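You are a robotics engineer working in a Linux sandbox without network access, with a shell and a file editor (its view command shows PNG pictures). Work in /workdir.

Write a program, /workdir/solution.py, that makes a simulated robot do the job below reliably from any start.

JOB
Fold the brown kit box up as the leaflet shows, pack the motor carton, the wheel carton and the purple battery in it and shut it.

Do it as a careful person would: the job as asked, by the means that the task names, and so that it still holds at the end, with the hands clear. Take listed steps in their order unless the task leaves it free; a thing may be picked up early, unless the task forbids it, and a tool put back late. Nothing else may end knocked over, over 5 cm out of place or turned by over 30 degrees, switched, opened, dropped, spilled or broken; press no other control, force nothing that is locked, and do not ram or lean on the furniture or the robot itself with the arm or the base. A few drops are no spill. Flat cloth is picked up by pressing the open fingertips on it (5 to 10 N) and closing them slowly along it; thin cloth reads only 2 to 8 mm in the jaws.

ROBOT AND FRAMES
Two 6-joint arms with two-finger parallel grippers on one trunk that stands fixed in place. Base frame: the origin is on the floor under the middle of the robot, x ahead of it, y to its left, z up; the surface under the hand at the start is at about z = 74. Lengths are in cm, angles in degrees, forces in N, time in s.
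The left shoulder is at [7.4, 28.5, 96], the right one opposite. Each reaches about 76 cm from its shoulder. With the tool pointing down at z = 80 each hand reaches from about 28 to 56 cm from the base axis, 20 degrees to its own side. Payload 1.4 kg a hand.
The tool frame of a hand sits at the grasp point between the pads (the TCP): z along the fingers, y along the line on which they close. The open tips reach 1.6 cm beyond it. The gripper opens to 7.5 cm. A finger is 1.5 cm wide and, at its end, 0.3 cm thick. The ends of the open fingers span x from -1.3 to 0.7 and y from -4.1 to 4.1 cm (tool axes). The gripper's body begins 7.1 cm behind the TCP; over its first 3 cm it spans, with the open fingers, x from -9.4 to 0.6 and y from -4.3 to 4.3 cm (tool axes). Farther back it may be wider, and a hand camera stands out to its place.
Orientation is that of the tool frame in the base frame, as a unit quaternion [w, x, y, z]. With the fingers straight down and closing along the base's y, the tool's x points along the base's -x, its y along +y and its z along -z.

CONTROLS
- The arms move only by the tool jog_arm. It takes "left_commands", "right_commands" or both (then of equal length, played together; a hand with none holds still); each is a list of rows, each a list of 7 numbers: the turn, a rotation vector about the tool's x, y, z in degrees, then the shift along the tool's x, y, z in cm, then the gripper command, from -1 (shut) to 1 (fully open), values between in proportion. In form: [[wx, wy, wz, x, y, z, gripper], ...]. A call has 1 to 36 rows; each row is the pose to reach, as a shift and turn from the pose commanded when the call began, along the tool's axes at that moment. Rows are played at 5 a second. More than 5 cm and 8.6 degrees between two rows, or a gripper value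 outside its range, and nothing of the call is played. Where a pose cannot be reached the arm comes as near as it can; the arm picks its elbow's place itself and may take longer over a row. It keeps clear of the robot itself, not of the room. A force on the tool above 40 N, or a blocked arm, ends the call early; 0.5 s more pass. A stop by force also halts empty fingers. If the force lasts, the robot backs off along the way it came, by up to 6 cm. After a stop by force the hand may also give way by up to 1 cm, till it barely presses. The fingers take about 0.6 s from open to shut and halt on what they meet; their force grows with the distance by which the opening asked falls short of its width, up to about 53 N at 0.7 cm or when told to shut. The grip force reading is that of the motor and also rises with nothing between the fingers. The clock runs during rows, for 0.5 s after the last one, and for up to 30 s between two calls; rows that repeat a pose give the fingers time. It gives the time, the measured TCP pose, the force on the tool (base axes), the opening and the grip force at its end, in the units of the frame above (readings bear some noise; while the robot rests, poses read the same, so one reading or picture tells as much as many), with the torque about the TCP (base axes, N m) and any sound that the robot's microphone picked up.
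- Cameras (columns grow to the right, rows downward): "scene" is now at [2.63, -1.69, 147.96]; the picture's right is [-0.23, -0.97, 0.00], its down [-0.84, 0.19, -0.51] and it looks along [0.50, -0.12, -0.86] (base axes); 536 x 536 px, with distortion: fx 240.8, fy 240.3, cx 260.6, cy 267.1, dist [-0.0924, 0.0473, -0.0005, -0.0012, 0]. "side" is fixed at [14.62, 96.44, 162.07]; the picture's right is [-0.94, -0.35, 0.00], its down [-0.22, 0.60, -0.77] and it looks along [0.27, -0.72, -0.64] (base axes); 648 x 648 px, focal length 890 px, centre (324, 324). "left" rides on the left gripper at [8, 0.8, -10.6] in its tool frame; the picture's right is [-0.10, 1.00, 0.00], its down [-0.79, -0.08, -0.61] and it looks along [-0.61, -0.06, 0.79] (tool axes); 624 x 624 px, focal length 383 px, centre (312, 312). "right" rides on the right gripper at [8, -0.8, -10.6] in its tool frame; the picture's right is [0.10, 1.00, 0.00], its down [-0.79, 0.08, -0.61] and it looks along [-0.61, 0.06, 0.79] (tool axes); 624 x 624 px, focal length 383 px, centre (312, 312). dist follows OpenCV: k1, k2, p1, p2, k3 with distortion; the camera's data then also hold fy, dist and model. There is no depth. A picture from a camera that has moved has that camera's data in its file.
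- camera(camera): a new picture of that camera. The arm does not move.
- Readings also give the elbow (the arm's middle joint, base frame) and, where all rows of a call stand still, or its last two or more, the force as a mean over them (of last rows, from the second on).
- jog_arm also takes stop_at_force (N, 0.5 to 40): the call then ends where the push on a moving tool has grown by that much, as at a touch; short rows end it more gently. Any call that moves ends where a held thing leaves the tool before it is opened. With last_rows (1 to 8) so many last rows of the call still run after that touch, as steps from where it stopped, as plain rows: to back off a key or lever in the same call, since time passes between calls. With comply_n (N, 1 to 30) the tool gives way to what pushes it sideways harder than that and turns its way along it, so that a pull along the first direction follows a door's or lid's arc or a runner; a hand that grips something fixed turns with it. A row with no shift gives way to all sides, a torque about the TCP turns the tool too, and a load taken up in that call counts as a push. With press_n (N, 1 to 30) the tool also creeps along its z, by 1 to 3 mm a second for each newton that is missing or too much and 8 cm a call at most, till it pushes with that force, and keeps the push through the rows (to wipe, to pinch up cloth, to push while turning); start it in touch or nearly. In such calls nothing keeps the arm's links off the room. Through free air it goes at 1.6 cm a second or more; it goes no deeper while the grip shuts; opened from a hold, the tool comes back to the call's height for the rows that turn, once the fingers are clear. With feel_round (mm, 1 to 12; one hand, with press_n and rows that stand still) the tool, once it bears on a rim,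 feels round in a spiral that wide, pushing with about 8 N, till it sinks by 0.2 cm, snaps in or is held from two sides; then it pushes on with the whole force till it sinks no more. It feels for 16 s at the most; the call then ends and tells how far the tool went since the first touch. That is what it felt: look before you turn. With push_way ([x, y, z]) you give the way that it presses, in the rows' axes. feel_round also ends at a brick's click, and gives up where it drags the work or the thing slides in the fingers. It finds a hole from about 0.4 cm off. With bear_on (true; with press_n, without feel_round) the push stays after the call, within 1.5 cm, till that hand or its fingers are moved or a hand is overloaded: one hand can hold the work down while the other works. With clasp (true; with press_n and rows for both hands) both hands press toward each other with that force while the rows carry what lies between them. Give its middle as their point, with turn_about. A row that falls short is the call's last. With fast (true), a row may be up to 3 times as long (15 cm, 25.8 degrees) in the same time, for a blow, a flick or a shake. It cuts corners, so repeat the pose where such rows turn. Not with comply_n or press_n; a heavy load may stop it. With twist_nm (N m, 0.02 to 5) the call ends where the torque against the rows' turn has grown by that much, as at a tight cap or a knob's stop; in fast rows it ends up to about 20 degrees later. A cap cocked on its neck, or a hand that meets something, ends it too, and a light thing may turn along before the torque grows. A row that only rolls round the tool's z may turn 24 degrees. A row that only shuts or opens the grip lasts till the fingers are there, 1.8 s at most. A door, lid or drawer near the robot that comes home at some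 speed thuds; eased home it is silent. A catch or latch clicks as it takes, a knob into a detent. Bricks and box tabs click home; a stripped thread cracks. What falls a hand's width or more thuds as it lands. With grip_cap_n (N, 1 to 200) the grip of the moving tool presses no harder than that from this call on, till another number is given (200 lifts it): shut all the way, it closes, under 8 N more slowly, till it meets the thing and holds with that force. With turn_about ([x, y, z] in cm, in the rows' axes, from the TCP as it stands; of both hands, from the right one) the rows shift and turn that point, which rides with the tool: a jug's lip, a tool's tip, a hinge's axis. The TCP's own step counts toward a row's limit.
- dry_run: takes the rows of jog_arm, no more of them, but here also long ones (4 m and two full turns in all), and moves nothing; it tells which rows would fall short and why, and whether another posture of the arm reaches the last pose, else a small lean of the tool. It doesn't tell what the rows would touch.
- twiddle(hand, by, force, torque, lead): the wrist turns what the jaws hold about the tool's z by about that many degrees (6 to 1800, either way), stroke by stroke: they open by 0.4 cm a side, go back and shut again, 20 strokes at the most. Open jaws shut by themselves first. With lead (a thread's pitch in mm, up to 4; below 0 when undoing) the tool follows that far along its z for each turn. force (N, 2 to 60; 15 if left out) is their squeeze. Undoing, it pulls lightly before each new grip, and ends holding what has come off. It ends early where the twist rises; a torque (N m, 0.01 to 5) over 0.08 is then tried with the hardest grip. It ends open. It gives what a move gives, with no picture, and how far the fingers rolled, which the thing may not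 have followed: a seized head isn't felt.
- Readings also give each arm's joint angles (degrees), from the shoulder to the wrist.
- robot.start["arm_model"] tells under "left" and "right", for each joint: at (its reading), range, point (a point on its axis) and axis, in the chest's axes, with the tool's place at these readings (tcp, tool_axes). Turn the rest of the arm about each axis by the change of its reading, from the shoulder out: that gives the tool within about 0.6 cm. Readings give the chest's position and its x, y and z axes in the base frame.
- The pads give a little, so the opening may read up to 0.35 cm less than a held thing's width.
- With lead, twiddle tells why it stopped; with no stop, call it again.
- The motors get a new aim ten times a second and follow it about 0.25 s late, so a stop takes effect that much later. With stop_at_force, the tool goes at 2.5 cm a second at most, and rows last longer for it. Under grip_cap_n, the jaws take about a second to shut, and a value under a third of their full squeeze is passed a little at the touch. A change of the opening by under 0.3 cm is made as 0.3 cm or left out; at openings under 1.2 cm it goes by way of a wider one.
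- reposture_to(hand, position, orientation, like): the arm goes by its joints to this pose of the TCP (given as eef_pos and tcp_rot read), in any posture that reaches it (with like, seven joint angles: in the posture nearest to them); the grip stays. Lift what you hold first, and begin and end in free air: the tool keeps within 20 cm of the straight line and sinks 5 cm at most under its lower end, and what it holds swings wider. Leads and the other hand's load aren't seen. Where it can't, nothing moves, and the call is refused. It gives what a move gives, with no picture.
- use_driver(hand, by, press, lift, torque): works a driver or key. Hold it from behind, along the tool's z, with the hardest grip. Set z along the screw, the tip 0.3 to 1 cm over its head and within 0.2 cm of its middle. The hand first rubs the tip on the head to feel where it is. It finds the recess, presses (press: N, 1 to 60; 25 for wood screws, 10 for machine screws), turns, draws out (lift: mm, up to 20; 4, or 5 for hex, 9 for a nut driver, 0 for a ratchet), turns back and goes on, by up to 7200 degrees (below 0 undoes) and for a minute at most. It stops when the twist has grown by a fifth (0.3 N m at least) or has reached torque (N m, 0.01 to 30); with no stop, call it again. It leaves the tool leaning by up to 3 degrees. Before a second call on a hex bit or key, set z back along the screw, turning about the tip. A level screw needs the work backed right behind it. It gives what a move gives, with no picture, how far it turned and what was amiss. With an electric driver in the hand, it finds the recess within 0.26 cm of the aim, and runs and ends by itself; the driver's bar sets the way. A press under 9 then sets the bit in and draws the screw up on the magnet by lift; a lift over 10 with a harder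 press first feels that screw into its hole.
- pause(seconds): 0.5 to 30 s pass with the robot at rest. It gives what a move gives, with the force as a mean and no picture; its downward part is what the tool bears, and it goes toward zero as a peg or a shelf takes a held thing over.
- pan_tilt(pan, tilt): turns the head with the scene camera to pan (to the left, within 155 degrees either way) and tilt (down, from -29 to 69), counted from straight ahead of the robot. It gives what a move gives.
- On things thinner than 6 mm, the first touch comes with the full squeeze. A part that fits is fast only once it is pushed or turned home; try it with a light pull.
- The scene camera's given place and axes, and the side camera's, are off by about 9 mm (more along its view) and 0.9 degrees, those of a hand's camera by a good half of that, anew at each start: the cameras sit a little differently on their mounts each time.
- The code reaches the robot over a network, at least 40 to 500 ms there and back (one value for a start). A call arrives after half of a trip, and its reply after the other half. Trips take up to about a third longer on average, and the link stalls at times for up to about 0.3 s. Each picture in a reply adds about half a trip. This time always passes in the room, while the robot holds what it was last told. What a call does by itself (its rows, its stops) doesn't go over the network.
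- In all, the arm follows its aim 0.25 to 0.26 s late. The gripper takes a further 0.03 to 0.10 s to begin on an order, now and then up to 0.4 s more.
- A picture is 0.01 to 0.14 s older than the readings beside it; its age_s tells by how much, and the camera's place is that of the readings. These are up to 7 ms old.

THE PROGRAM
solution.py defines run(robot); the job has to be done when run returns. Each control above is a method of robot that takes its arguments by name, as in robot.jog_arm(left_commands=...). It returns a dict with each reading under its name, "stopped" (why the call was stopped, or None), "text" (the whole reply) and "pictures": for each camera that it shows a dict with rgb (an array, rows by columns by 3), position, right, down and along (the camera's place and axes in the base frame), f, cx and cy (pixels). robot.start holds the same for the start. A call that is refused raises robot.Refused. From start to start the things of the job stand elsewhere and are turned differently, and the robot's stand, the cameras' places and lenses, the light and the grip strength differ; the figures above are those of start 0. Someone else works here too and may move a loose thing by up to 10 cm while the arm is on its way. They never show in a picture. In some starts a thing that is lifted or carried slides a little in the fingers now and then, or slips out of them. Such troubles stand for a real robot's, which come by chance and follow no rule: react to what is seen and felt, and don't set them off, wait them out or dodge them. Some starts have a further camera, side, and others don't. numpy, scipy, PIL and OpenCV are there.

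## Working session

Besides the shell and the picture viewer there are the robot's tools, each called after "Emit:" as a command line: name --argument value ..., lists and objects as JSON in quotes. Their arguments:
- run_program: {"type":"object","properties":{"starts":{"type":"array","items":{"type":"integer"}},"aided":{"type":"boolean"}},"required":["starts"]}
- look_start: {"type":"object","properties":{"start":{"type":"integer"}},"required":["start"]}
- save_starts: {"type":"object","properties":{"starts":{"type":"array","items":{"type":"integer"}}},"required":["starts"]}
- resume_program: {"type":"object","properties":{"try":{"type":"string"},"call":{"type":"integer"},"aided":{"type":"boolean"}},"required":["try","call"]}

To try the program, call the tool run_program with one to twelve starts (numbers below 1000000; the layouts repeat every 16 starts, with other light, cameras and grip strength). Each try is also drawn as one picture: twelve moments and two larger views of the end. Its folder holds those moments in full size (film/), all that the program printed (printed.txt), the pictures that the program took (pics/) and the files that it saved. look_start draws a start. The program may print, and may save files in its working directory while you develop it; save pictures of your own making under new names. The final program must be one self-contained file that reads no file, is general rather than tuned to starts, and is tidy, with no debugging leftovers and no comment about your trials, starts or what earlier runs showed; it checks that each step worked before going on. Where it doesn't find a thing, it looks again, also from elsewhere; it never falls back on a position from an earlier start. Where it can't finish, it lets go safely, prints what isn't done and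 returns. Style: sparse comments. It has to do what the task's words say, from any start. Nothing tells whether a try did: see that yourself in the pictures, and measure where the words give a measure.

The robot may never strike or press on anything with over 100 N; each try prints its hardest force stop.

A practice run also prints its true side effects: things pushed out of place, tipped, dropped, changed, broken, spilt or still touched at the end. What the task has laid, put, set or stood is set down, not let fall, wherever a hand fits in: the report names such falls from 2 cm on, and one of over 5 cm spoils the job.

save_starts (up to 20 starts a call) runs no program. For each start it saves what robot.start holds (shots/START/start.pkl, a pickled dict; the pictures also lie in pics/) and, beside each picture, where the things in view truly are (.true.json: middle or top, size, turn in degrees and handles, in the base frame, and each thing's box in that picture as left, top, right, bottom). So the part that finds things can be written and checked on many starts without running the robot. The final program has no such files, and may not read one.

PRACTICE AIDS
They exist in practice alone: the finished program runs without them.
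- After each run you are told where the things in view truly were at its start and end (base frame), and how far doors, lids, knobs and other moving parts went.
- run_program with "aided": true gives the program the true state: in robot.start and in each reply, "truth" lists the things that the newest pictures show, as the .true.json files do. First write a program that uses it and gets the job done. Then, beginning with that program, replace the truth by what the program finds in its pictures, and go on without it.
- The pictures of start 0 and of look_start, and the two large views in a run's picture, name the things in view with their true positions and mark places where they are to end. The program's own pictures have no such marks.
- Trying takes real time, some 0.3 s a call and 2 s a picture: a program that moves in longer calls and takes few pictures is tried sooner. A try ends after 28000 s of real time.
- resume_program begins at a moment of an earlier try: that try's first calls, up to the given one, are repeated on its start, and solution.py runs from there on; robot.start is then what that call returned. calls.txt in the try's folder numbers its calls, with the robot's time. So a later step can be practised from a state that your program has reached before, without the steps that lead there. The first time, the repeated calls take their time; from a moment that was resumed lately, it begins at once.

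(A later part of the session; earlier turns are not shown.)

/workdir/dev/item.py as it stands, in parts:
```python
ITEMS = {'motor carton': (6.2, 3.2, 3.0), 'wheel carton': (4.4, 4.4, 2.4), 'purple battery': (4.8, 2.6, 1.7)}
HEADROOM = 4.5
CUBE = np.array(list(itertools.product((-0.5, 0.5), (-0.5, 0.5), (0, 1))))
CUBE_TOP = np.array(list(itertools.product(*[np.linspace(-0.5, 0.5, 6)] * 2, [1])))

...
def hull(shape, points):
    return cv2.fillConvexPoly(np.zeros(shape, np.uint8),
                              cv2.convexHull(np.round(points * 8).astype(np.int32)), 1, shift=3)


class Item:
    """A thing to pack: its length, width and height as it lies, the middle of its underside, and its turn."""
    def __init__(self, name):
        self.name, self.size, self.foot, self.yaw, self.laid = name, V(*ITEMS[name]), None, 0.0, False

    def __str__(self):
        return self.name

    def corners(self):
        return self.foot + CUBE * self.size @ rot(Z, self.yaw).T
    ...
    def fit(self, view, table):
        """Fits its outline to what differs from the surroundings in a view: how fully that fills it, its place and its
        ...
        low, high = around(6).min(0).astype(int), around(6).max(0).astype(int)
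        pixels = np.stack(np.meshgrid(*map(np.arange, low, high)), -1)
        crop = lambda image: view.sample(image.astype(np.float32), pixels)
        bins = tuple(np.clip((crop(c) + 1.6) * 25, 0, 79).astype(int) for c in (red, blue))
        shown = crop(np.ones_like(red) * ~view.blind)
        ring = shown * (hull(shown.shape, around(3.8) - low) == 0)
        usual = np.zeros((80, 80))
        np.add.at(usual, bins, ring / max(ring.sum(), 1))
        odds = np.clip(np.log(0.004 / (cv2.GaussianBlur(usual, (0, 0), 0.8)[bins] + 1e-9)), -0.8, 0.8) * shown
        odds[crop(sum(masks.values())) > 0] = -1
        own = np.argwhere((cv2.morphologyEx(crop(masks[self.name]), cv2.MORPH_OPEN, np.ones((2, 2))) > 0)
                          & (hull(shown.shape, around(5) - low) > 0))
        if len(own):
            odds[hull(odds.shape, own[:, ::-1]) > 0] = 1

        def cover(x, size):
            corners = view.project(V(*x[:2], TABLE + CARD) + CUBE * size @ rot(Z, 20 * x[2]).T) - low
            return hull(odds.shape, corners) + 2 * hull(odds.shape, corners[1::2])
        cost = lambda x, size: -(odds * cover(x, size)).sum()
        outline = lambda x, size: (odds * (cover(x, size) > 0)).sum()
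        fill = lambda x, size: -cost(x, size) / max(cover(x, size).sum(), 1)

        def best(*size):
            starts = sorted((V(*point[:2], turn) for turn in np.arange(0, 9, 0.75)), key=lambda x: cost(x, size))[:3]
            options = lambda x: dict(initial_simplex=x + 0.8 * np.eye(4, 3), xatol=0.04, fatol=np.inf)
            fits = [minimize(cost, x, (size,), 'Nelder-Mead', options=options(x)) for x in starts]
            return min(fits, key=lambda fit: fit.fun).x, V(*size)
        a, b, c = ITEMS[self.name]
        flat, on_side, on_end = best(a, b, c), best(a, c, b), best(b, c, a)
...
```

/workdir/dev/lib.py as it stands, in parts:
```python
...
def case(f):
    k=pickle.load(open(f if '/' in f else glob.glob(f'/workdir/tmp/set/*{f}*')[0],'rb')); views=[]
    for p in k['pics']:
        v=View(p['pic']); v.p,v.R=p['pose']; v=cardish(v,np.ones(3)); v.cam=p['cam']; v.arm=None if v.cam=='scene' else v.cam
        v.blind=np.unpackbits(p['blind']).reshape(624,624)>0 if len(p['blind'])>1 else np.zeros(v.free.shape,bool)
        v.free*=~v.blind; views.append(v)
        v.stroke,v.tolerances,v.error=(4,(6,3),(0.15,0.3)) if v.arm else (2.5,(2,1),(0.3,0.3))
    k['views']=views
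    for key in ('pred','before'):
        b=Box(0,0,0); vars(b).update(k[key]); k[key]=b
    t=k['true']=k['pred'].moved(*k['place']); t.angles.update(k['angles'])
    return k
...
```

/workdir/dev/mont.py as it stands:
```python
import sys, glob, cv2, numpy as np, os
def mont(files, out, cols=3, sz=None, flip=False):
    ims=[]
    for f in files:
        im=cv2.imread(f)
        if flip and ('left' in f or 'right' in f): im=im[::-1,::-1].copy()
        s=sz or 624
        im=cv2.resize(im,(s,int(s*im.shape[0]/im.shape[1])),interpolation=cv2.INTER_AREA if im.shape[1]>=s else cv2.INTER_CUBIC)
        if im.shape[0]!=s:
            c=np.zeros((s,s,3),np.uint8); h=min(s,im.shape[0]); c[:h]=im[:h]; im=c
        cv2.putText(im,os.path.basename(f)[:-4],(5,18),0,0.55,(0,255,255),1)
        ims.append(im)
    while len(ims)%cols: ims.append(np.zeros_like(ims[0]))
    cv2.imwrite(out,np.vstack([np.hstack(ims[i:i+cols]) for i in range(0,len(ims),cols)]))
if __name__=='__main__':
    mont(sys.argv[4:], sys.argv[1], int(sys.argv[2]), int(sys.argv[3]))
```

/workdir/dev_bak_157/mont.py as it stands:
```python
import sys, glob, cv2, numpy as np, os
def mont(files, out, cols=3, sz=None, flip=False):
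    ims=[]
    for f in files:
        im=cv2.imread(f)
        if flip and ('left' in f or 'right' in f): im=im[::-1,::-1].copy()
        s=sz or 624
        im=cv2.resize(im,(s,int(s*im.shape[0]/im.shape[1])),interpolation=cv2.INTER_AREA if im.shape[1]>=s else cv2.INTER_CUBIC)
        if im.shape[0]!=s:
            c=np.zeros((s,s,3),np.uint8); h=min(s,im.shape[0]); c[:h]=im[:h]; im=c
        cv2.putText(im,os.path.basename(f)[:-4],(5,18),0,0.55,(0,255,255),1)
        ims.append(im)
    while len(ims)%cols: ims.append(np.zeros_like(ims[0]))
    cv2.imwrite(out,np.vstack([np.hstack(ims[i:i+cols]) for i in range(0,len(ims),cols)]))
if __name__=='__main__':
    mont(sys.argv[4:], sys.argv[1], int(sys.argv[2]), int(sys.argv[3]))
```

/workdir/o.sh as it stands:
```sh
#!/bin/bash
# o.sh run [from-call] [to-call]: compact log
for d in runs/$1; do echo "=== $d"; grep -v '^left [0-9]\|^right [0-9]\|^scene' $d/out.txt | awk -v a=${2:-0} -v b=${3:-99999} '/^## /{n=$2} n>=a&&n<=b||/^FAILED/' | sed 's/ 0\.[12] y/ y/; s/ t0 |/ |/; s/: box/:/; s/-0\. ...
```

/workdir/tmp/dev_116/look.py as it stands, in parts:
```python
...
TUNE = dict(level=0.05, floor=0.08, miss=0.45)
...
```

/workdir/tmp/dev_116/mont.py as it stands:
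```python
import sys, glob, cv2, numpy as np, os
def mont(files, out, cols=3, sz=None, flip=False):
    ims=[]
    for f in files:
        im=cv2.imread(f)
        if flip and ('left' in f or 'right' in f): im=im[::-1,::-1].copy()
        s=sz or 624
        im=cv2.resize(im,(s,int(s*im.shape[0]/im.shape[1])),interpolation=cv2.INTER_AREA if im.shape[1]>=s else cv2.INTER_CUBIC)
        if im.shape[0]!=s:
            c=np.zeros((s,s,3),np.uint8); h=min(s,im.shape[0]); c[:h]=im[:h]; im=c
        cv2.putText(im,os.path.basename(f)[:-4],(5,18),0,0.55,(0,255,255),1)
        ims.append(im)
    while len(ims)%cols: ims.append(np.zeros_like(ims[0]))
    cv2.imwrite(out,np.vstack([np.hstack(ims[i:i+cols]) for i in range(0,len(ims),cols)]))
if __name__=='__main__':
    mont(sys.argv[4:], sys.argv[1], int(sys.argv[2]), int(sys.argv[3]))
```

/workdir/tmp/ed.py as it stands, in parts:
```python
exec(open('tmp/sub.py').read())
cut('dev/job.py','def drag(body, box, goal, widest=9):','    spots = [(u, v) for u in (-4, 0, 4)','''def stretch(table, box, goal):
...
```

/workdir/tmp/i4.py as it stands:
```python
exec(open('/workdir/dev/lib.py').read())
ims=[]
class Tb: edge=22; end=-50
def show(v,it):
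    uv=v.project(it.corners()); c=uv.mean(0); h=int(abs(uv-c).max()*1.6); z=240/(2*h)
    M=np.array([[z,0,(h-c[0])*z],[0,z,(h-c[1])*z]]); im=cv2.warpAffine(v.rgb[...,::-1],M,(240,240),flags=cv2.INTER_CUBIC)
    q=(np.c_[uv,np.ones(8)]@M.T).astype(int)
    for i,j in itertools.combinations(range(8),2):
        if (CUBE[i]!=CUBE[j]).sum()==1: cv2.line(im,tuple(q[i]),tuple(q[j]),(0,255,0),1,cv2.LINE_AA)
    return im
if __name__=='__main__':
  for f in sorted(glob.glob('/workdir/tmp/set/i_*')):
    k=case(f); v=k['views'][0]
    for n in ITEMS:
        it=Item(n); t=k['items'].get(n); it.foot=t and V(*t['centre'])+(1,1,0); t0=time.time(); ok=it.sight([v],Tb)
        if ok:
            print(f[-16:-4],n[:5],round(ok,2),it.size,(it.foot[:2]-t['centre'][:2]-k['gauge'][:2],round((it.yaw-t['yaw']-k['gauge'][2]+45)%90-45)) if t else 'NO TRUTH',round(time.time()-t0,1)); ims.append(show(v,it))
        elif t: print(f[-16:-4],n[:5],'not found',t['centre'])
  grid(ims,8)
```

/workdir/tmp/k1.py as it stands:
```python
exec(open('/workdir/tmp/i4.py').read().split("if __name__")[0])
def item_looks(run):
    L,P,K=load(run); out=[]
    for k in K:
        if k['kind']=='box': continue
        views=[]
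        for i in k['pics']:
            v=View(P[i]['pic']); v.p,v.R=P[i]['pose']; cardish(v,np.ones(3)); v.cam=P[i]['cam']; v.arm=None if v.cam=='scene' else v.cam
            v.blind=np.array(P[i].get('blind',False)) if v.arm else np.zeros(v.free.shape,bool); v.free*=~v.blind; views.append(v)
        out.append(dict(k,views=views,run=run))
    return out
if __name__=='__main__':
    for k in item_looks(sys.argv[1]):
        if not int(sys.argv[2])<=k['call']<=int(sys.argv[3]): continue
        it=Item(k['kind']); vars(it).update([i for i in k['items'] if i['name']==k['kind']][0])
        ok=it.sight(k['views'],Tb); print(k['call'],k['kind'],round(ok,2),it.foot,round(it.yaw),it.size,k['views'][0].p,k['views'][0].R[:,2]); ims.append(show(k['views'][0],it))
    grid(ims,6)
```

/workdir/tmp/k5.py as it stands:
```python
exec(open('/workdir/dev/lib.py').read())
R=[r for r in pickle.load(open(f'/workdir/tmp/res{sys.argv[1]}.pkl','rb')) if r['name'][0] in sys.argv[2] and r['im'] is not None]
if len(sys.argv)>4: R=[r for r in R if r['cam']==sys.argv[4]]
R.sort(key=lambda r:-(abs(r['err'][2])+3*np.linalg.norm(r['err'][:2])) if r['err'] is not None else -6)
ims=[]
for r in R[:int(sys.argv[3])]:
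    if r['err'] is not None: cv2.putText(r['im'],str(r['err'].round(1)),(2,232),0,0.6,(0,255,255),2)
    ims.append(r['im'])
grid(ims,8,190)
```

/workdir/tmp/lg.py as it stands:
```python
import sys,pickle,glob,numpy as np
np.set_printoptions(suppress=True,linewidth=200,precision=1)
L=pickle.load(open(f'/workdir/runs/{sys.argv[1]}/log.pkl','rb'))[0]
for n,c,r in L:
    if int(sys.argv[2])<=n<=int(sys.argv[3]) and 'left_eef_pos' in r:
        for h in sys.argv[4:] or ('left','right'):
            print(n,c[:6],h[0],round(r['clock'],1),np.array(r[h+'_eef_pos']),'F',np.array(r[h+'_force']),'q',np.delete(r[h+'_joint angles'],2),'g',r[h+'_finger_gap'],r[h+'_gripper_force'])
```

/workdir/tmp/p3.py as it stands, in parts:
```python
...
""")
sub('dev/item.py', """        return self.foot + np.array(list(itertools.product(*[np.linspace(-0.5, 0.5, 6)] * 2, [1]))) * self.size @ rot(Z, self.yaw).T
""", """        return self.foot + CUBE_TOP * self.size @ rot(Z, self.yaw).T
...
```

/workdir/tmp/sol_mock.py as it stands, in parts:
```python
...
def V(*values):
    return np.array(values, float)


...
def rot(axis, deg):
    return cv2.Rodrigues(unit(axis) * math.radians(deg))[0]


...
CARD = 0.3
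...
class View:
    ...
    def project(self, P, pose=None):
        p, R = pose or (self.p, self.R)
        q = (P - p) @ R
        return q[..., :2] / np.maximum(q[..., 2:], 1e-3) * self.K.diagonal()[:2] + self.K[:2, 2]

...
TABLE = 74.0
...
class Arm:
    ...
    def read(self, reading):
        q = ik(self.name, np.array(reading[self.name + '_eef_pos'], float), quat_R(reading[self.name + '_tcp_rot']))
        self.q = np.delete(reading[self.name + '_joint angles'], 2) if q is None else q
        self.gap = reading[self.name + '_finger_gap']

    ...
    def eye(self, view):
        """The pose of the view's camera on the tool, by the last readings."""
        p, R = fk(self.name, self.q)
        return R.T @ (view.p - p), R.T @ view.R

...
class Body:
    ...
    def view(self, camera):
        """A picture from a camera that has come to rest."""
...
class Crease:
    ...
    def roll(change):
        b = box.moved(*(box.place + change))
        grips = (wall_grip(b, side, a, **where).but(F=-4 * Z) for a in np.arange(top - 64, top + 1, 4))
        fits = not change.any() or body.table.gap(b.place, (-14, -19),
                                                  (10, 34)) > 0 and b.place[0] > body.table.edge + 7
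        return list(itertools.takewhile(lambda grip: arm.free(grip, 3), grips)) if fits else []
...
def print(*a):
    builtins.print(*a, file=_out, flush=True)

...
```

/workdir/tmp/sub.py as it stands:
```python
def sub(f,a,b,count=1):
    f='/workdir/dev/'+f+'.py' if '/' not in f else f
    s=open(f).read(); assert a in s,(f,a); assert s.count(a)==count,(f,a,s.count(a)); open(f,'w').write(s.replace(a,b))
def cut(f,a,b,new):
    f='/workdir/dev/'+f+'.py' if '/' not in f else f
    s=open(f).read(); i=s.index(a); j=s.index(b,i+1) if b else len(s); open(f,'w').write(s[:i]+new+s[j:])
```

View /workdir/tmp/a.png

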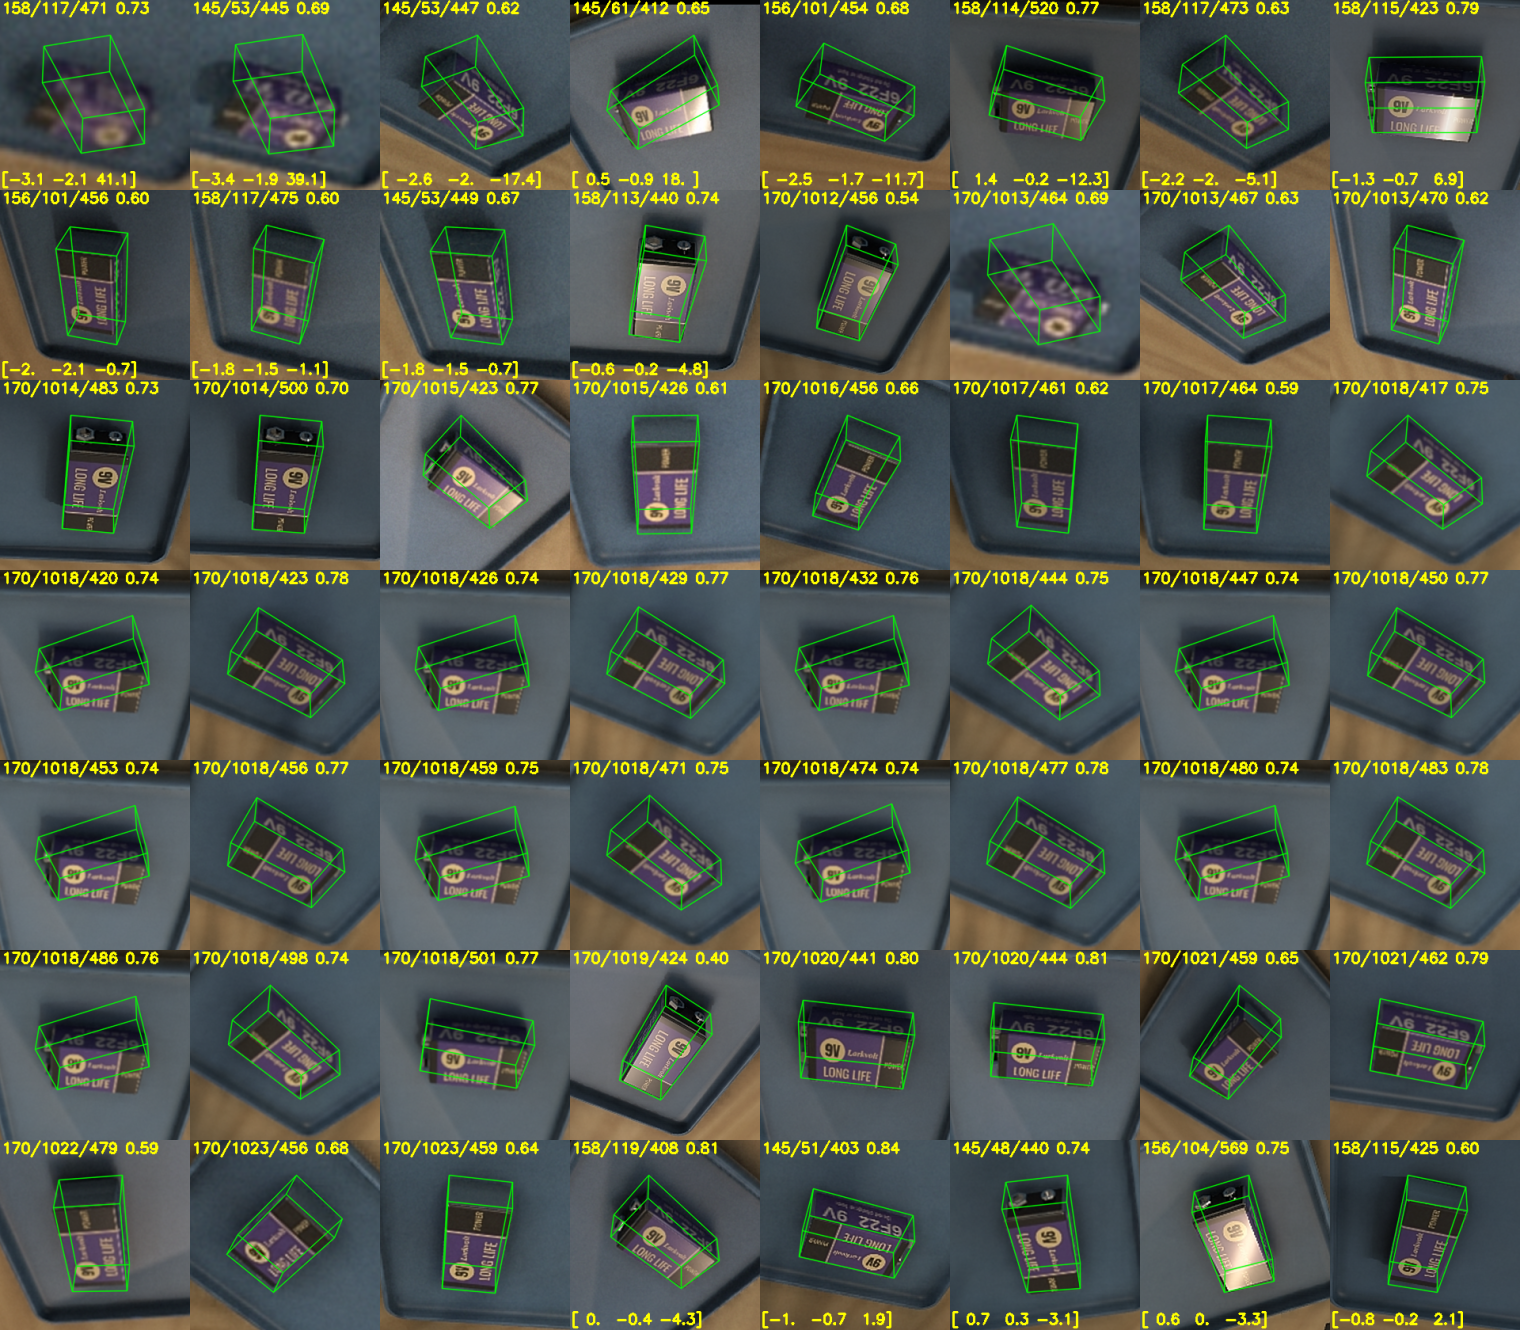

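```bash
cd /workdir && cp -r dev dev_bak_170 && python3 - <<'E'
exec(open('tmp/sub.py').read())
sub('dev/item.py','''class Item:
''','''def sharpness(slopes, polygon):
    """The length of the polygon's sides along which the picture changes across them. The slopes are those of its
    channels along the picture's two axes."""
    sides = np.roll(polygon, -1, 0) - polygon
    length = np.linalg.norm(sides, axis=1) + 1e-9
    along = sides / length[:, None]
    points = polygon[:, None] + sides[:, None] * np.linspace(0.08, 0.92, 14)[:, None]
    du, dv = (cv2.remap(s, points.astype(np.float32), None, cv2.INTER_LINEAR) for s in slopes)
    a, b = along.T[..., None, None]
    change = np.linalg.norm(dv * a - du * b, axis=2) - np.linalg.norm(du * a + dv * b, axis=2)
    return length @ np.tanh(change / TUNE[0]).mean(1)


class Item:
''')
sub('dev/item.py','''HEADROOM = 4.5
''','''HEADROOM = 4.5
import os; TUNE = eval(os.environ.get('TUNE', '0.03,0.5,0.4,1.0'))  #DEV
''')
sub('dev/item.py','''        def cover(x, size):
            corners = view.project(V(*x[:2], TABLE + CARD) + CUBE * size @ rot(Z, 20 * x[2]).T) - low
            return hull(odds.shape, corners) + 2 * hull(odds.shape, corners[1::2])
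        cost = lambda x, size: -(odds * cover(x, size)).sum()
        outline = lambda x, size: (odds * (cover(x, size) > 0)).sum()
        fill = lambda x, size: -cost(x, size) / max(cover(x, size).sum(), 1)
''','''        channels = cv2.GaussianBlur(np.dstack([crop(red), crop(blue), TUNE[2] * crop(view.grey)]), (0, 0), TUNE[3])
        slopes = [s * cv2.erode(shown, np.ones((7, 7)))[..., None] for s in np.gradient(channels, axis=(1, 0))]
        scale = view.K[0, 0] / np.linalg.norm(point - view.p)

        corners = lambda x, size: view.project(V(*x[:2], TABLE + CARD) + CUBE * size @ rot(Z, 20 * x[2]).T) - low
        outline = lambda x, size: (odds * hull(odds.shape, corners(x, size))).sum()
        cover = lambda c: hull(odds.shape, c) + 2 * hull(odds.shape, c[1::2])
        fill = lambda x, size: (odds * cover(corners(x, size))).sum() / max(cover(corners(x, size)).sum(), 1)

        def cost(x, size):
            c = corners(x, size).astype(np.float32)
            edges = sum(sharpness(slopes, cv2.convexHull(part)[:, 0]) for part in (c, c[1::2].copy()))
            return -(odds * cover(c)).sum() - TUNE[1] * scale * edges
''')
E
export OMP_NUM_THREADS=1 OPENBLAS_NUM_THREADS=1; for t in 0.03,0.5,0.4,1.0 0.03,1.2,0.4,1.0 0.015,0.8,0.4,1.0; do echo $t; TUNE=$t python3 tmp/k4.py A $t; done
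```

```text
0.03,0.5,0.4,1.0
motor carton 78 pos [0.35 0.79 2.2 ] yaw [0.45 1.3  1.66 1.85] fill [0.96 0.96 0.98] dt 0.21
wheel carton 52 pos [0.49 1.09 2.37] yaw [0.42 0.93 1.66 2.27] fill [0.93 0.94 0.96] dt 0.21
purple battery 56 pos [0.69 2.76 3.64] yaw [ 0.55  1.53  6.68 16.71] fill [0.4  0.56 0.73] dt 0.21
odd []
0.03,1.2,0.4,1.0
motor carton 78 pos [0.33 0.8  2.2 ] yaw [0.45 1.24 1.88 2.59] fill [0.95 0.96 0.98] dt 0.21
wheel carton 52 pos [0.48 1.12 2.35] yaw [0.29 1.34 1.86 1.98] fill [0.93 0.94 0.96] dt 0.21
purple battery 56 pos [0.68 2.76 3.47] yaw [0.58 1.52 1.82 4.53] fill [0.39 0.54 0.73] dt 0.21
odd []
0.015,0.8,0.4,1.0
motor carton 78 pos [0.37 0.8  2.2 ] yaw [0.45 1.42 1.73 2.05] fill [0.96 0.96 0.98] dt 0.22
wheel carton 52 pos [0.52 1.11 2.37] yaw [0.5  1.85 2.23 3.34] fill [0.93 0.93 0.96] dt 0.22
purple battery 56 pos [0.69 2.77 3.47] yaw [0.57 1.6  2.32 2.78] fill [0.4  0.54 0.73] dt 0.22
odd []
```

```bash
cd /workdir && export OMP_NUM_THREADS=1 OPENBLAS_NUM_THREADS=1; t=0.02,1.0,0.4,1.0; TUNE=$t python3 tmp/k4.py A new;  TUNE=$t python3 tmp/k4.py B new; python3 tmp/k5.py A_new p 40
```

```text
motor carton 78 pos [0.36 0.8  2.21] yaw [0.51 1.49 2.27 2.72] fill [0.95 0.96 0.98] dt 0.22
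wheel carton 52 pos [0.51 1.09 2.37] yaw [0.57 1.58 1.82 2.29] fill [0.93 0.94 0.96] dt 0.22
purple battery 56 pos [0.69 2.57 3.43] yaw [0.47 1.82 2.23 3.47] fill [0.4  0.55 0.73] dt 0.22
odd []
motor carton 66 pos [0.55 1.43 3.41] yaw [ 1.03  5.68 16.95 30.56] fill [0.   0.14 0.98] dt 0.54
wheel carton 66 pos [0.46 2.16 4.36] yaw [ 0.95  3.93  7.44 32.06] fill [0.   0.   0.96] dt 0.54
purple battery 61 pos [1.12 2.94 6.56] yaw [ 2.36 30.5  37.11 40.47] fill [0.   0.   0.47] dt 0.54
odd [('48', 406, 'w', [4.4, 2.4, 4.4], 0), ('1021', 433, 'p', [4.8, 1.7, 2.6], None)]
```

View /workdir/tmp/a.png

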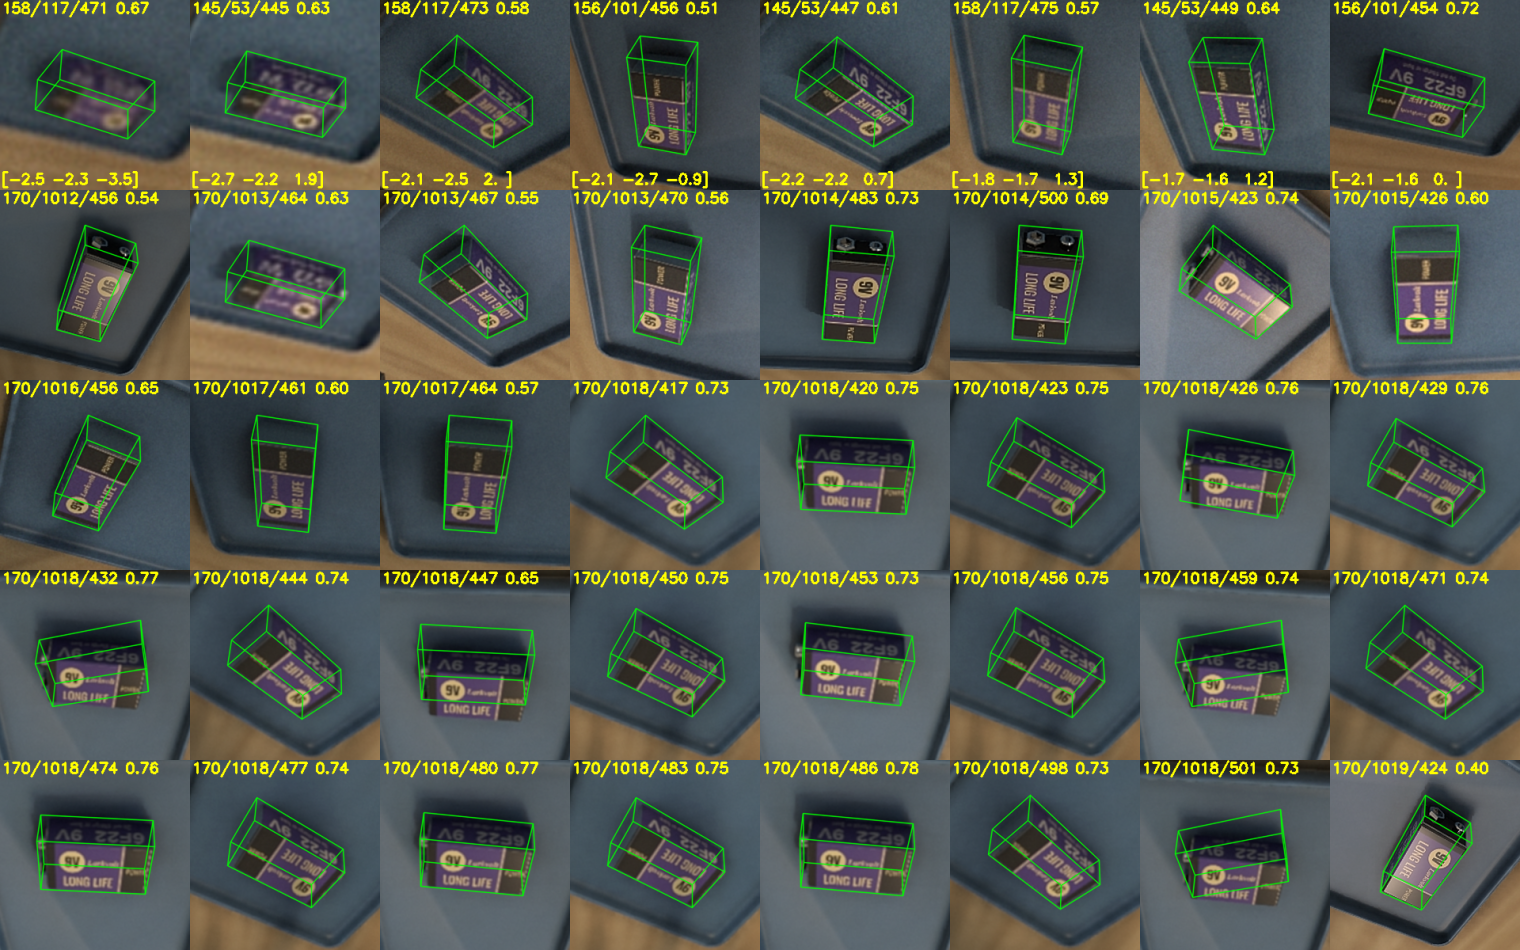

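```bash
cd /workdir && python3 - <<'E'
exec(open('tmp/sub.py').read())
sub('dev/item.py',"cv2.GaussianBlur(usual, (0, 0), 0.8)[bins]","cv2.GaussianBlur(usual, (0, 0), TUNE[4])[bins]")
sub('dev/item.py',"np.log(0.004 / (","np.log(TUNE[5] / (")
sub('dev/item.py','''            starts = sorted((V(*point[:2], turn) for turn in np.arange(0, 9, 0.75)), key=lambda x: cost(x, size))[:3]
            options = lambda x: dict(initial_simplex=x + 0.8 * np.eye(4, 3), xatol=0.04, fatol=np.inf)
            fits = [minimize(cost, x, (size,), 'Nelder-Mead', options=options(x)) for x in starts]
            return min(fits, key=lambda fit: fit.fun).x, V(*size)
''','''            x, steps = V(*point[:2], 0), [V(0, 0, turn) for turn in np.arange(0, 9, 0.75)]
            for reach in 0.8, 0.3:
                options = lambda x: dict(initial_simplex=x + reach * np.eye(4, 3), xatol=0.04, fatol=np.inf)
                fits = [minimize(cost, start, (size,), 'Nelder-Mead', options=options(start))
                        for start in sorted(x + steps, key=lambda x: cost(x, size))[:3]]
                x = min(fits, key=lambda fit: fit.fun).x
                steps = list(itertools.product(*[np.linspace(-0.7, 0.7, 5)] * 2, np.linspace(-1.2, 1.2, 7)))
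            return x, V(*size)
''')
E
cat >> tmp/k4.py <<'E'
    print('1018',[round((20*r['x'][2]-159+90)%180-90) for r in R if r['run'].endswith('1018') and r['name'][0]=='p' and r['fill']])
E
export OMP_NUM_THREADS=1 OPENBLAS_NUM_THREADS=1; for t in 0.02,1.0,0.4,1.0,0.8,0.004 0.02,1.0,0.4,1.0,1.5,0.002 0.02,1.0,0.4,1.0,2.2,0.0015; do echo $t; TUNE=$t python3 tmp/k4.py A $t; done
```

```text
0.02,1.0,0.4,1.0,0.8,0.004
motor carton 78 pos [0.37 0.8  2.21] yaw [0.51 1.28 2.09 2.72] fill [0.95 0.96 0.98] dt 0.45
wheel carton 52 pos [0.5  1.09 2.36] yaw [0.54 1.58 1.91 2.08] fill [0.93 0.94 0.96] dt 0.45
purple battery 56 pos [0.69 2.57 3.41] yaw [0.53 1.4  1.96 3.47] fill [0.4  0.55 0.73] dt 0.45
odd []
1018 [0, -1, 0, 0, 0, 0, 0, 4, 1, -1, 0, 0, 0, 0, 0, 0, 0, -1, -1, 0]
0.02,1.0,0.4,1.0,1.5,0.002
motor carton 78 pos [0.35 0.79 2.2 ] yaw [0.41 1.29 1.84 2.62] fill [0.94 0.95 0.97] dt 0.47
wheel carton 52 pos [0.49 1.1  2.36] yaw [0.6  1.6  2.27 2.6 ] fill [0.89 0.9  0.93] dt 0.47
purple battery 56 pos [0.69 2.55 3.47] yaw [0.57 1.45 1.65 2.14] fill [0.21 0.4  0.63] dt 0.47
odd []
1018 [0, -1, 0, 0, 0, 4, 0, 0, 1, -1, 0, -1, 0, -1, 1, -1, 0, 0, -1, 18]
0.02,1.0,0.4,1.0,2.2,0.0015
motor carton 78 pos [0.34 0.81 2.2 ] yaw [0.5  1.26 1.95 2.76] fill [0.93 0.94 0.97] dt 0.45
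wheel carton 52 pos [0.52 1.09 2.37] yaw [0.53 1.38 2.22 3.08] fill [0.87 0.88 0.92] dt 0.45
purple battery 55 pos [0.71 2.58 3.57] yaw [ 0.57  1.63  1.96 10.03] fill [0.   0.26 0.5 ] dt 0.45
odd []
1018 [-1, 0, 0, -1, 1, 0, 1, -1, 1, 0, 0, 0, 0, 0, 1, -1, 0, -1, -1, 18]
```

```bash
cd /workdir && python3 - <<'E'
exec(open('tmp/sub.py').read())
sub('dev/item.py',"import os; TUNE = eval(os.environ.get('TUNE', '0.03,0.5,0.4,1.0'))  #DEV\n","")
s=open('dev/item.py').read()
for a,b in (("TUNE[0]","0.02"),("TUNE[1] * ",""),("TUNE[2]","0.4"),("TUNE[3]","1"),("TUNE[4]","0.8"),("TUNE[5]","0.004")): s=s.replace(a,b)
open('dev/item.py','w').write(s)
E
export OMP_NUM_THREADS=1 OPENBLAS_NUM_THREADS=1; python3 tmp/k4.py B new; python3 tmp/i4.py | cut -c1-150; ./o.sh 170_start1012 395 460 | cut -c1-200; ./o.sh 170_start1014 478 515 | cut -c1-250;  ./o.sh 170_start1021 415 455 | cut -c1-200
```

```text
motor carton 66 pos [0.55 1.43 3.52] yaw [ 1.04  5.43 14.32 29.47] fill [0.   0.14 0.98] dt 1.25
wheel carton 66 pos [0.44 2.05 4.36] yaw [ 0.92  3.62  7.15 22.23] fill [0.   0.   0.96] dt 1.25
purple battery 61 pos [1.12 2.95 7.  ] yaw [ 2.52 28.63 32.98 38.5 ] fill [0.   0.   0.47] dt 1.25
odd [('48', 406, 'w', [4.4, 2.4, 4.4], 0), ('1021', 433, 'p', [4.8, 1.7, 2.6], None)]
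1018 [-84, 12, 0]
=== runs/170_start1012
## 399 pack motor carton
     sight motor carton 0.92 [ 45.7 -20.5] 73 
     sight motor carton 0.93 [ 45.  -21.2] 73 
[409 1026s] gripped 3.2: | r 6.3,-31.0,2.0 e -0.1,-0.1,0 F 0,0,0 g 3.1/26
[412 1035s] set: | r 3.2,0.6,2.2 e -0.6,-0.2,0.2 F 0,0,-2 g 3.2/26
[420 1043s] look q 1.68 at [39.5 10.  -1.8] moved [ 0. -0.  0.] BW 36 FLAP 78 LBE 88 LLW 95 RBE 87 RLW 93
     sight motor carton 0.97 [43.4 10.8] 89 
## 420 pack wheel carton
     sight wheel carton 0.95 [ 38.  -18.2] 73 
[427 1058s] gripped 4.4: | r -0.6,-28.3,1.5 e -0.2,-0,-0.3 F -0,-0,2 g 4.3/27
[430 1068s] set: | r -4.2,2.8,1.8 e -0.8,-0.4,0.1 F 1,0,-2 g 4.3/27
[438 1076s] look q 1.70 at [39.5 10.  -1.8] moved [-0.  0. -0.] BW 36 FLAP 78 LBE 89 LLW 94 RBE 87 RLW 93
     sight motor carton 0.97 [42.9  9.3] 145 [3.2 3.  6.2]
     sight wheel carton 0.98 [35.9 12.8] 88 
## 438 pack motor carton
     sight motor carton 0.98 [42.9 11.3] 86 
     sight motor carton 0.96 [43.  11.2] 88 
[453 1092s] look q 1.70 at [39.5 10.1 -1.8] moved [-0.   0.1 -0. ] BW 35 FLAP 78 LBE 88 LLW 95 RBE 87 RLW 93
     sight motor carton 0.98 [43.3 11. ] 88 
     sight wheel carton 0.99 [35.9 12.9] -4 
## 453 pack purple battery
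     sight purple battery 0.54 [ 30.9 -15.7] 68 
[460 1107s] gripped 2.6: | r -7.9,-26.1,1.1 e -0.4,-0.2,-0.4 F -1,-1,6 g 2.5/28
[463 1116s] set: | r -4.2,-3.5,1.6 e -0.8,-0.7,0.2 F 1,0,-3 g 2.5/26
[471 1124s] look q 1.67 at [39.6 10.1 -1.8] moved [ 0. -0.  0.] BW 35 FLAP 79 LBE 87 LLW 95 RBE 87 RLW 93
     sight motor carton 0.97 [43.3 10.8] 88 
     sight wheel carton 0.98 [36.1 12.6] -4 
     sight purple battery 0.66 [36.1  7.8] 94 
=== runs/170_start1014
## 480 pack purple battery
     sight purple battery 0.73 [ 48.5 -13.2] 35 
[487 1193s] gripped 2.6: | r 8.8,-20.5,2.8 e 1.1,0.5,1.4 F 0,0,-4 g 0/19
[487 1193s] set: | r 8.8,-20.5,2.8 e 1.1,0.5,1.4 F 0,0,-4 g 0/19
pack purple battery: the purple battery is not in the fingers
   !! 488 right hand out of reach: row 1 (row 1: the arm can't take that pose from this posture; short by 0 cm and 4.0 degrees)
[497 1204s] look q 1.65 at [41.1  7.8 -0.5] moved [-0.   0.1  0. ] BW 35 FLAP 77 LBE 90 LLW 96 RBE 90 RLW 93
     sight motor carton 0.98 [44.1  8.2] 90 
     sight wheel carton 0.98 [37.  10.4] -3 
## 497 pack purple battery
     sight purple battery 0.70 [ 49.9 -14.2] 35 
[504 1219s] gripped 2.6: | r 9.2,-21.8,1.4 e -0,0.1,0 F -0,-0,1 g 2.5/26
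[507 1228s] set: | r -5.5,-3.0,1.6 e -0.6,-0.2,0.2 F 1,1,-3 g 2.5/26
[515 1237s] look q 1.65 at [41.1  7.9 -0.6] moved [ 0.   0.  -0.1] BW 33 FLAP 77 LBE 89 LLW 96 RBE 89 RLW 93
     sight motor carton 0.98 [44.3  8. ] 90 
     sight wheel carton 0.97 [37.1 10.3] -1 
     sight purple battery 0.52 [36.   5.9] 80 
## 515 shut lid
[520 1262s] up: | l -0.9,5.1,11.3 e -0.9,-0.8,0.3 F 2,-2,-3 g 0/41 | r 1.3,-8.7,4.2 e 0.3,0.2,0 F -0,1,0 g 2.1/1
[521 1264s] down: | l -0.8,2.6,8.9 e -0.8,-0.8,0.1 F 1,-3,-5 g 0/41 | r 1.3,-8.7,4.2 e 0.3,0.2,0 F -0,1,0 g 2.1/0
[522 1266s] lean 35 4: | l -0.7,2.4,8.7 e -0.7,-0.5,0.6 F 3,-5,-8 g 0/41 | r 1.3,-9.2,3.7 e 0.3,-0.3,-0.5 F -1,0,3 g 2.1/0
[523 1268s] lean 27 7: | l -0.6,1.9,7.9 e -0.6,-0.7,0.4 F 2,-5,-10 g 0/40 | r 0.9,-9.4,3.7 e -0.1,-0.5,-0.5 F -1,1,2 g 1.8/0
[524 1270s] lean 19 10: | l -0.8,2.0,6.1 e -0.8,-0.4,-0.9 F -1,-1,-5 g 0/41 | r 0.7,-9.3,3.7 e -0.3,-0.4,-0.5 F -1,0,3 g 1.8/0
[525 1272s] drawn: | l -1.2,2.3,5.4 e -1.2,-0,-1.2 F 0,0,-4 g 0/41 | r 0.1,-10.0,7.3 e 0.2,-0.1,-0.1 F -1,-0,1 g 1.8/0
[526 1274s] pressed: | l -1.2,2.2,5.2 e -1.2,0.1,-0.2 F 2,-2,-17 g 0/41 | r 0.1,-10.1,7.3 e 0.1,-0.1,-0.1 F -0,-0,1 g 1.8/0
[534 1285s] look q 1.81 at [41.   7.4 -0.2] moved [-0.1 -0.5  0.4] BW 89 LID 91 FLAP 115 LBE 86 LLW 87 RBE 87 RLW 82
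peak MB 273 cpu 137
=== runs/170_start1021
## 417 pack wheel carton
     sight wheel carton 0.96 [ 27.5 -26.8] 27 
[424 1080s] gripped 4.4: | r -11.5,-35.9,1.4 e -0.3,-0,-0.3 F -0,0,1 g 0/31
[424 1080s] set: | r -11.5,-35.9,1.4 e -0.3,-0,-0.3 F -0,0,1 g 0/31
pack wheel carton: the wheel carton is not in the fingers
[433 1093s] look q 1.67 at [39.5  8.9 -0.8] moved [-0.   0.1  0. ] BW 35 FLAP 78 LBE 91 LLW 96 RBE 90 RLW 94
     sight motor carton 0.97 [42.9  8.8] 0 
     sight purple battery 0.22 [ 30.3 -31.8] 8 [4.8 1.7 2.6]
## 433 pack wheel carton
     sight wheel carton 0.96 [ 25.9 -21.3] 29 
     sight wheel carton 0.92 [ 25.8 -21.5] 30 
[445 1115s] gripped 4.4: | r -13.4,-30.6,1.5 e -0.4,-0.2,-0.3 F 0,-0,4 g 4.3/31
[448 1125s] set: | r -4.3,2.9,2.1 e -0.4,-0.3,0.3 F 1,1,-5 g 4.3/31
[456 1134s] look q 1.68 at [39.6  8.9 -0.8] moved [ 0.1 -0.1 -0. ] BW 35 FLAP 78 LBE 92 LLW 96 RBE 91 RLW 95
     sight motor carton 0.97 [43.1  8.7] 0 
     sight wheel carton 0.98 [35.2 12.6] 89 Traceback (most recent call last):
  File "/workdir/tmp/i4.py", line 13, in <module>
    k=case(f); v=k['views'][0]
  File "<string>", line 52, in case
AttributeError: 'NoneType' object has no attribute 'cam' and no __dict__ for setting new attributes
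```

```bash
cd /workdir && python3 tmp/lg.py 170_start1014 481 504 right | cut -c1-170; sed -i 's/v=cardish(v,np.ones(3));/cardish(v,np.ones(3));/' dev/lib.py; python3 tmp/i4.py | cut -c1-120; ls runs/170_start1014/pics | tail -50 | grep right.png | tr '\n' ' '
```

```text
482 jog_ar r 1184.8 [ 49.4 -13.7  84.8] F [ 0.1 -0.2  2. ] q [ 20.2  33.8  92.2  29.1  85.  -15.6] g 7.49 0.0
485 jog_ar r 1187.1 [ 49.7 -12.7  81. ] F [-0.1 -1.4  2.5] q [ 21.3  38.6  93.6  22.8  85.2 -15. ] g 4.99 0.0
486 jog_ar r 1189.4 [ 50.2 -12.7  78.1] F [-2.   0.1  7. ] q [ 21.   42.1  95.2  16.7  85.1 -15. ] g 4.99 0.1
487 jog_ar r 1193.2 [ 50.8 -12.6  78.2] F [-2.2 -1.3  6.6] q [ 21.   42.3  95.3  14.9  85.3 -15.2] g 0.0 18.6
488 jog_ar r 1195.1 [ 50.9 -12.5  78.4] F [-0.9  0.6 -0.3] q [ 21.   42.1  95.2  14.9  85.4 -15.2] g 1.48 0.0
489 repost r 1196.0 [ 50.9 -14.7  82.4] F [-2.  -0.3 -2.1] q [ 18.6  36.4  94.6  21.7  84.9 -16.6] g 1.48 0.1
490 jog_ar r 1197.3 [ 51.2 -17.7  86.2] F [ 0.5  0.4 -3.4] q [ 14.8  31.7  93.   27.7  83.7 -19.6] g 1.48 0.0
491 jog_ar r 1200.7 [46.  -6.1 96.1] F [-7.8 -5.8 -3.5] q [ 37.1  43.9  48.8  79.3  93.9 -61.4] g 7.49 0.0
495 jog_ar r 1203.7 [35.2 -6.  96. ] F [3.5 3.  1.3] q [ 45.6  23.4  80.9  67.8  94.7 -39.1] g 7.49 0.1
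499 jog_ar r 1211.6 [ 50.5 -14.6  84.7] F [1.1 0.3 2.1] q [ 18.8  35.6  89.3  30.4  84.7 -16.8] g 7.49 0.1
502 jog_ar r 1213.9 [ 51.  -13.9  80.8] F [-0.5 -0.5  1.9] q [ 19.3  40.8  90.2  24.7  84.7 -16.6] g 4.99 0.1
503 jog_ar r 1216.3 [ 51.4 -13.8  77. ] F [0.7 0.  2.4] q [ 19.2  45.5  91.5  18.1  84.6 -16.6] g 4.99 0.0
504 jog_ar r 1219.4 [ 51.4 -13.8  76.9] F [-2.3 -1.   3.5] q [ 19.3  45.6  91.7  17.6  84.6 -16.6] g 2.54 26.2
_119_s11_462 motor 0.97 [6.2 3.2 3. ] (array([-0.13, -0.35]), 1) 0.4
_119_s11_462 wheel 0.96 [4.4 4.4 2.4] (array([-0.13, -0.38]), 1) 0.4
_119_s11_462 purpl 0.45 [4.8 2.6 1.7] (array([-0.07, -0.12]), -3) 0.5
_119_s11_478 motor not found [43.1, 8.5, 75.8]
_119_s11_478 wheel 0.95 [4.4 4.4 2.4] (array([-0.29, -0.31]), 1) 0.4
_119_s11_478 purpl 0.53 [4.8 2.6 1.7] (array([-0.25, -0.21]), -1) 0.4
_119_s11_494 motor 0.05 [6.2 3.2 3. ] (array([1.87, 1.15]), 0) 0.3
_119_s11_494 wheel 0.41 [4.4 4.4 2.4] (array([-0.34, -0.77]), 3) 0.3
_119_s11_494 purpl 0.63 [4.8 2.6 1.7] (array([-0.33, -0.  ]), 0) 0.4
_121_s11_389 motor 0.97 [6.2 3.2 3. ] (array([-0.13, -0.38]), 1) 0.4
_121_s11_389 wheel 0.96 [4.4 4.4 2.4] (array([-0.12, -0.41]), 1) 0.4
_121_s11_389 purpl 0.42 [4.8 2.6 1.7] (array([-0.06, -0.12]), -3) 0.5
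_121_s11_405 motor not found [44.2, 10.7, 75.8]
_121_s11_405 wheel 0.95 [4.4 4.4 2.4] (array([-0.3 , -0.37]), 1) 0.4
_121_s11_405 purpl 0.52 [4.8 2.6 1.7] (array([-0.3 , -0.27]), 0) 0.5
_121_s11_421 motor 0.05 [6.2 3.2 3. ] (array([1.87, 1.15]), 2) 0.3
_121_s11_421 wheel 0.38 [4.4 4.4 2.4] (array([1.87, 1.15]), 1) 0.3
_121_s11_421 purpl 0.64 [4.8 2.6 1.7] (array([-0.34, -0.04]), 0) 0.4
_123_s15_437 motor 0.99 [6.2 3.2 3. ] (array([ 0.13, -0.29]), 0) 0.4
_123_s15_437 wheel 0.98 [4.4 4.4 2.4] (array([ 0.03, -0.43]), 1) 0.5
_123_s15_437 purpl 0.2 [4.8 2.6 1.7] (array([2.75, 1.09]), -41) 0.5
_123_s15_453 motor not found [44.5, 10.1, 75.8]
_123_s15_453 wheel 0.98 [4.4 4.4 2.4] (array([-0.01, -0.37]), 1) 0.5
_123_s15_453 purpl 0.39 [4.8 2.6 1.7] (array([2.75, 1.09]), -41) 0.5
_123_s15_469 motor not found [44.5, 10.1, 75.8]
_123_s15_469 wheel not found [37.7, 12.7, 75.5]
_123_s15_469 purpl 0.64 [4.8 2.6 1.7] (array([-0.07, -0.44]), 0) 0.5
i_125_s9_483 motor 0.99 [6.2 3.2 3. ] (array([-0.29, -0.1 ]), 0) 0.5
i_125_s9_483 wheel 0.97 [4.4 4.4 2.4] (array([-0.39, -0.14]), 0) 0.6
i_125_s9_483 purpl 0.32 [4.8 2.6 1.7] (array([-0.41,  1.28]), -16) 0.7
i_125_s9_499 motor 0.51 [6.2 3.  3.2] (array([-0.49, -1.39]), -3) 0.3
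i_125_s9_499 wheel 0.96 [4.4 4.4 2.4] (array([-0.44, -0.23]), 0) 0.5
i_125_s9_499 purpl 0.54 [4.8 2.6 1.7] (array([-0.65, -0.3 ]), 0) 0.5
i_125_s9_514 motor not found [41.6, 9.6, 75.8]
i_125_s9_514 wheel not found [34.4, 11.7, 75.5]
i_125_s9_514 purpl 0.56 [4.8 2.6 1.7] (array([-0.54, -0.32]), 1) 0.5
503_right.png 506_right.png 517_right.png 521_right.png 524_right.png 534_right.png 538_right.png 541_right.png 552_right.png 556_right.png 571_right.png 575_right.png 
```

```bash
cd /workdir && P=runs/170_start1014/pics; python3 dev/mont.py tmp/a.png 3 480 $P/524_right.png $P/541_right.png $P/535_scene.png; ls $P | tail -60 | grep png | tr '\n' ' '
```

```text
485_right.png 488_right.png 498_left.png 499_right.png 500_scene.png 502_left.png 503_right.png 506_right.png 516_left.png 517_right.png 518_scene.png 520_left.png 521_right.png 524_right.png 533_left.png 534_right.png 535_scene.png 537_left.png 538_right.png 541_right.png 551_left.png 552_right.png 553_scene.png 555_left.png 556_right.png 570_left.png 571_right.png 572_scene.png 574_left.png 575_right.png 
```

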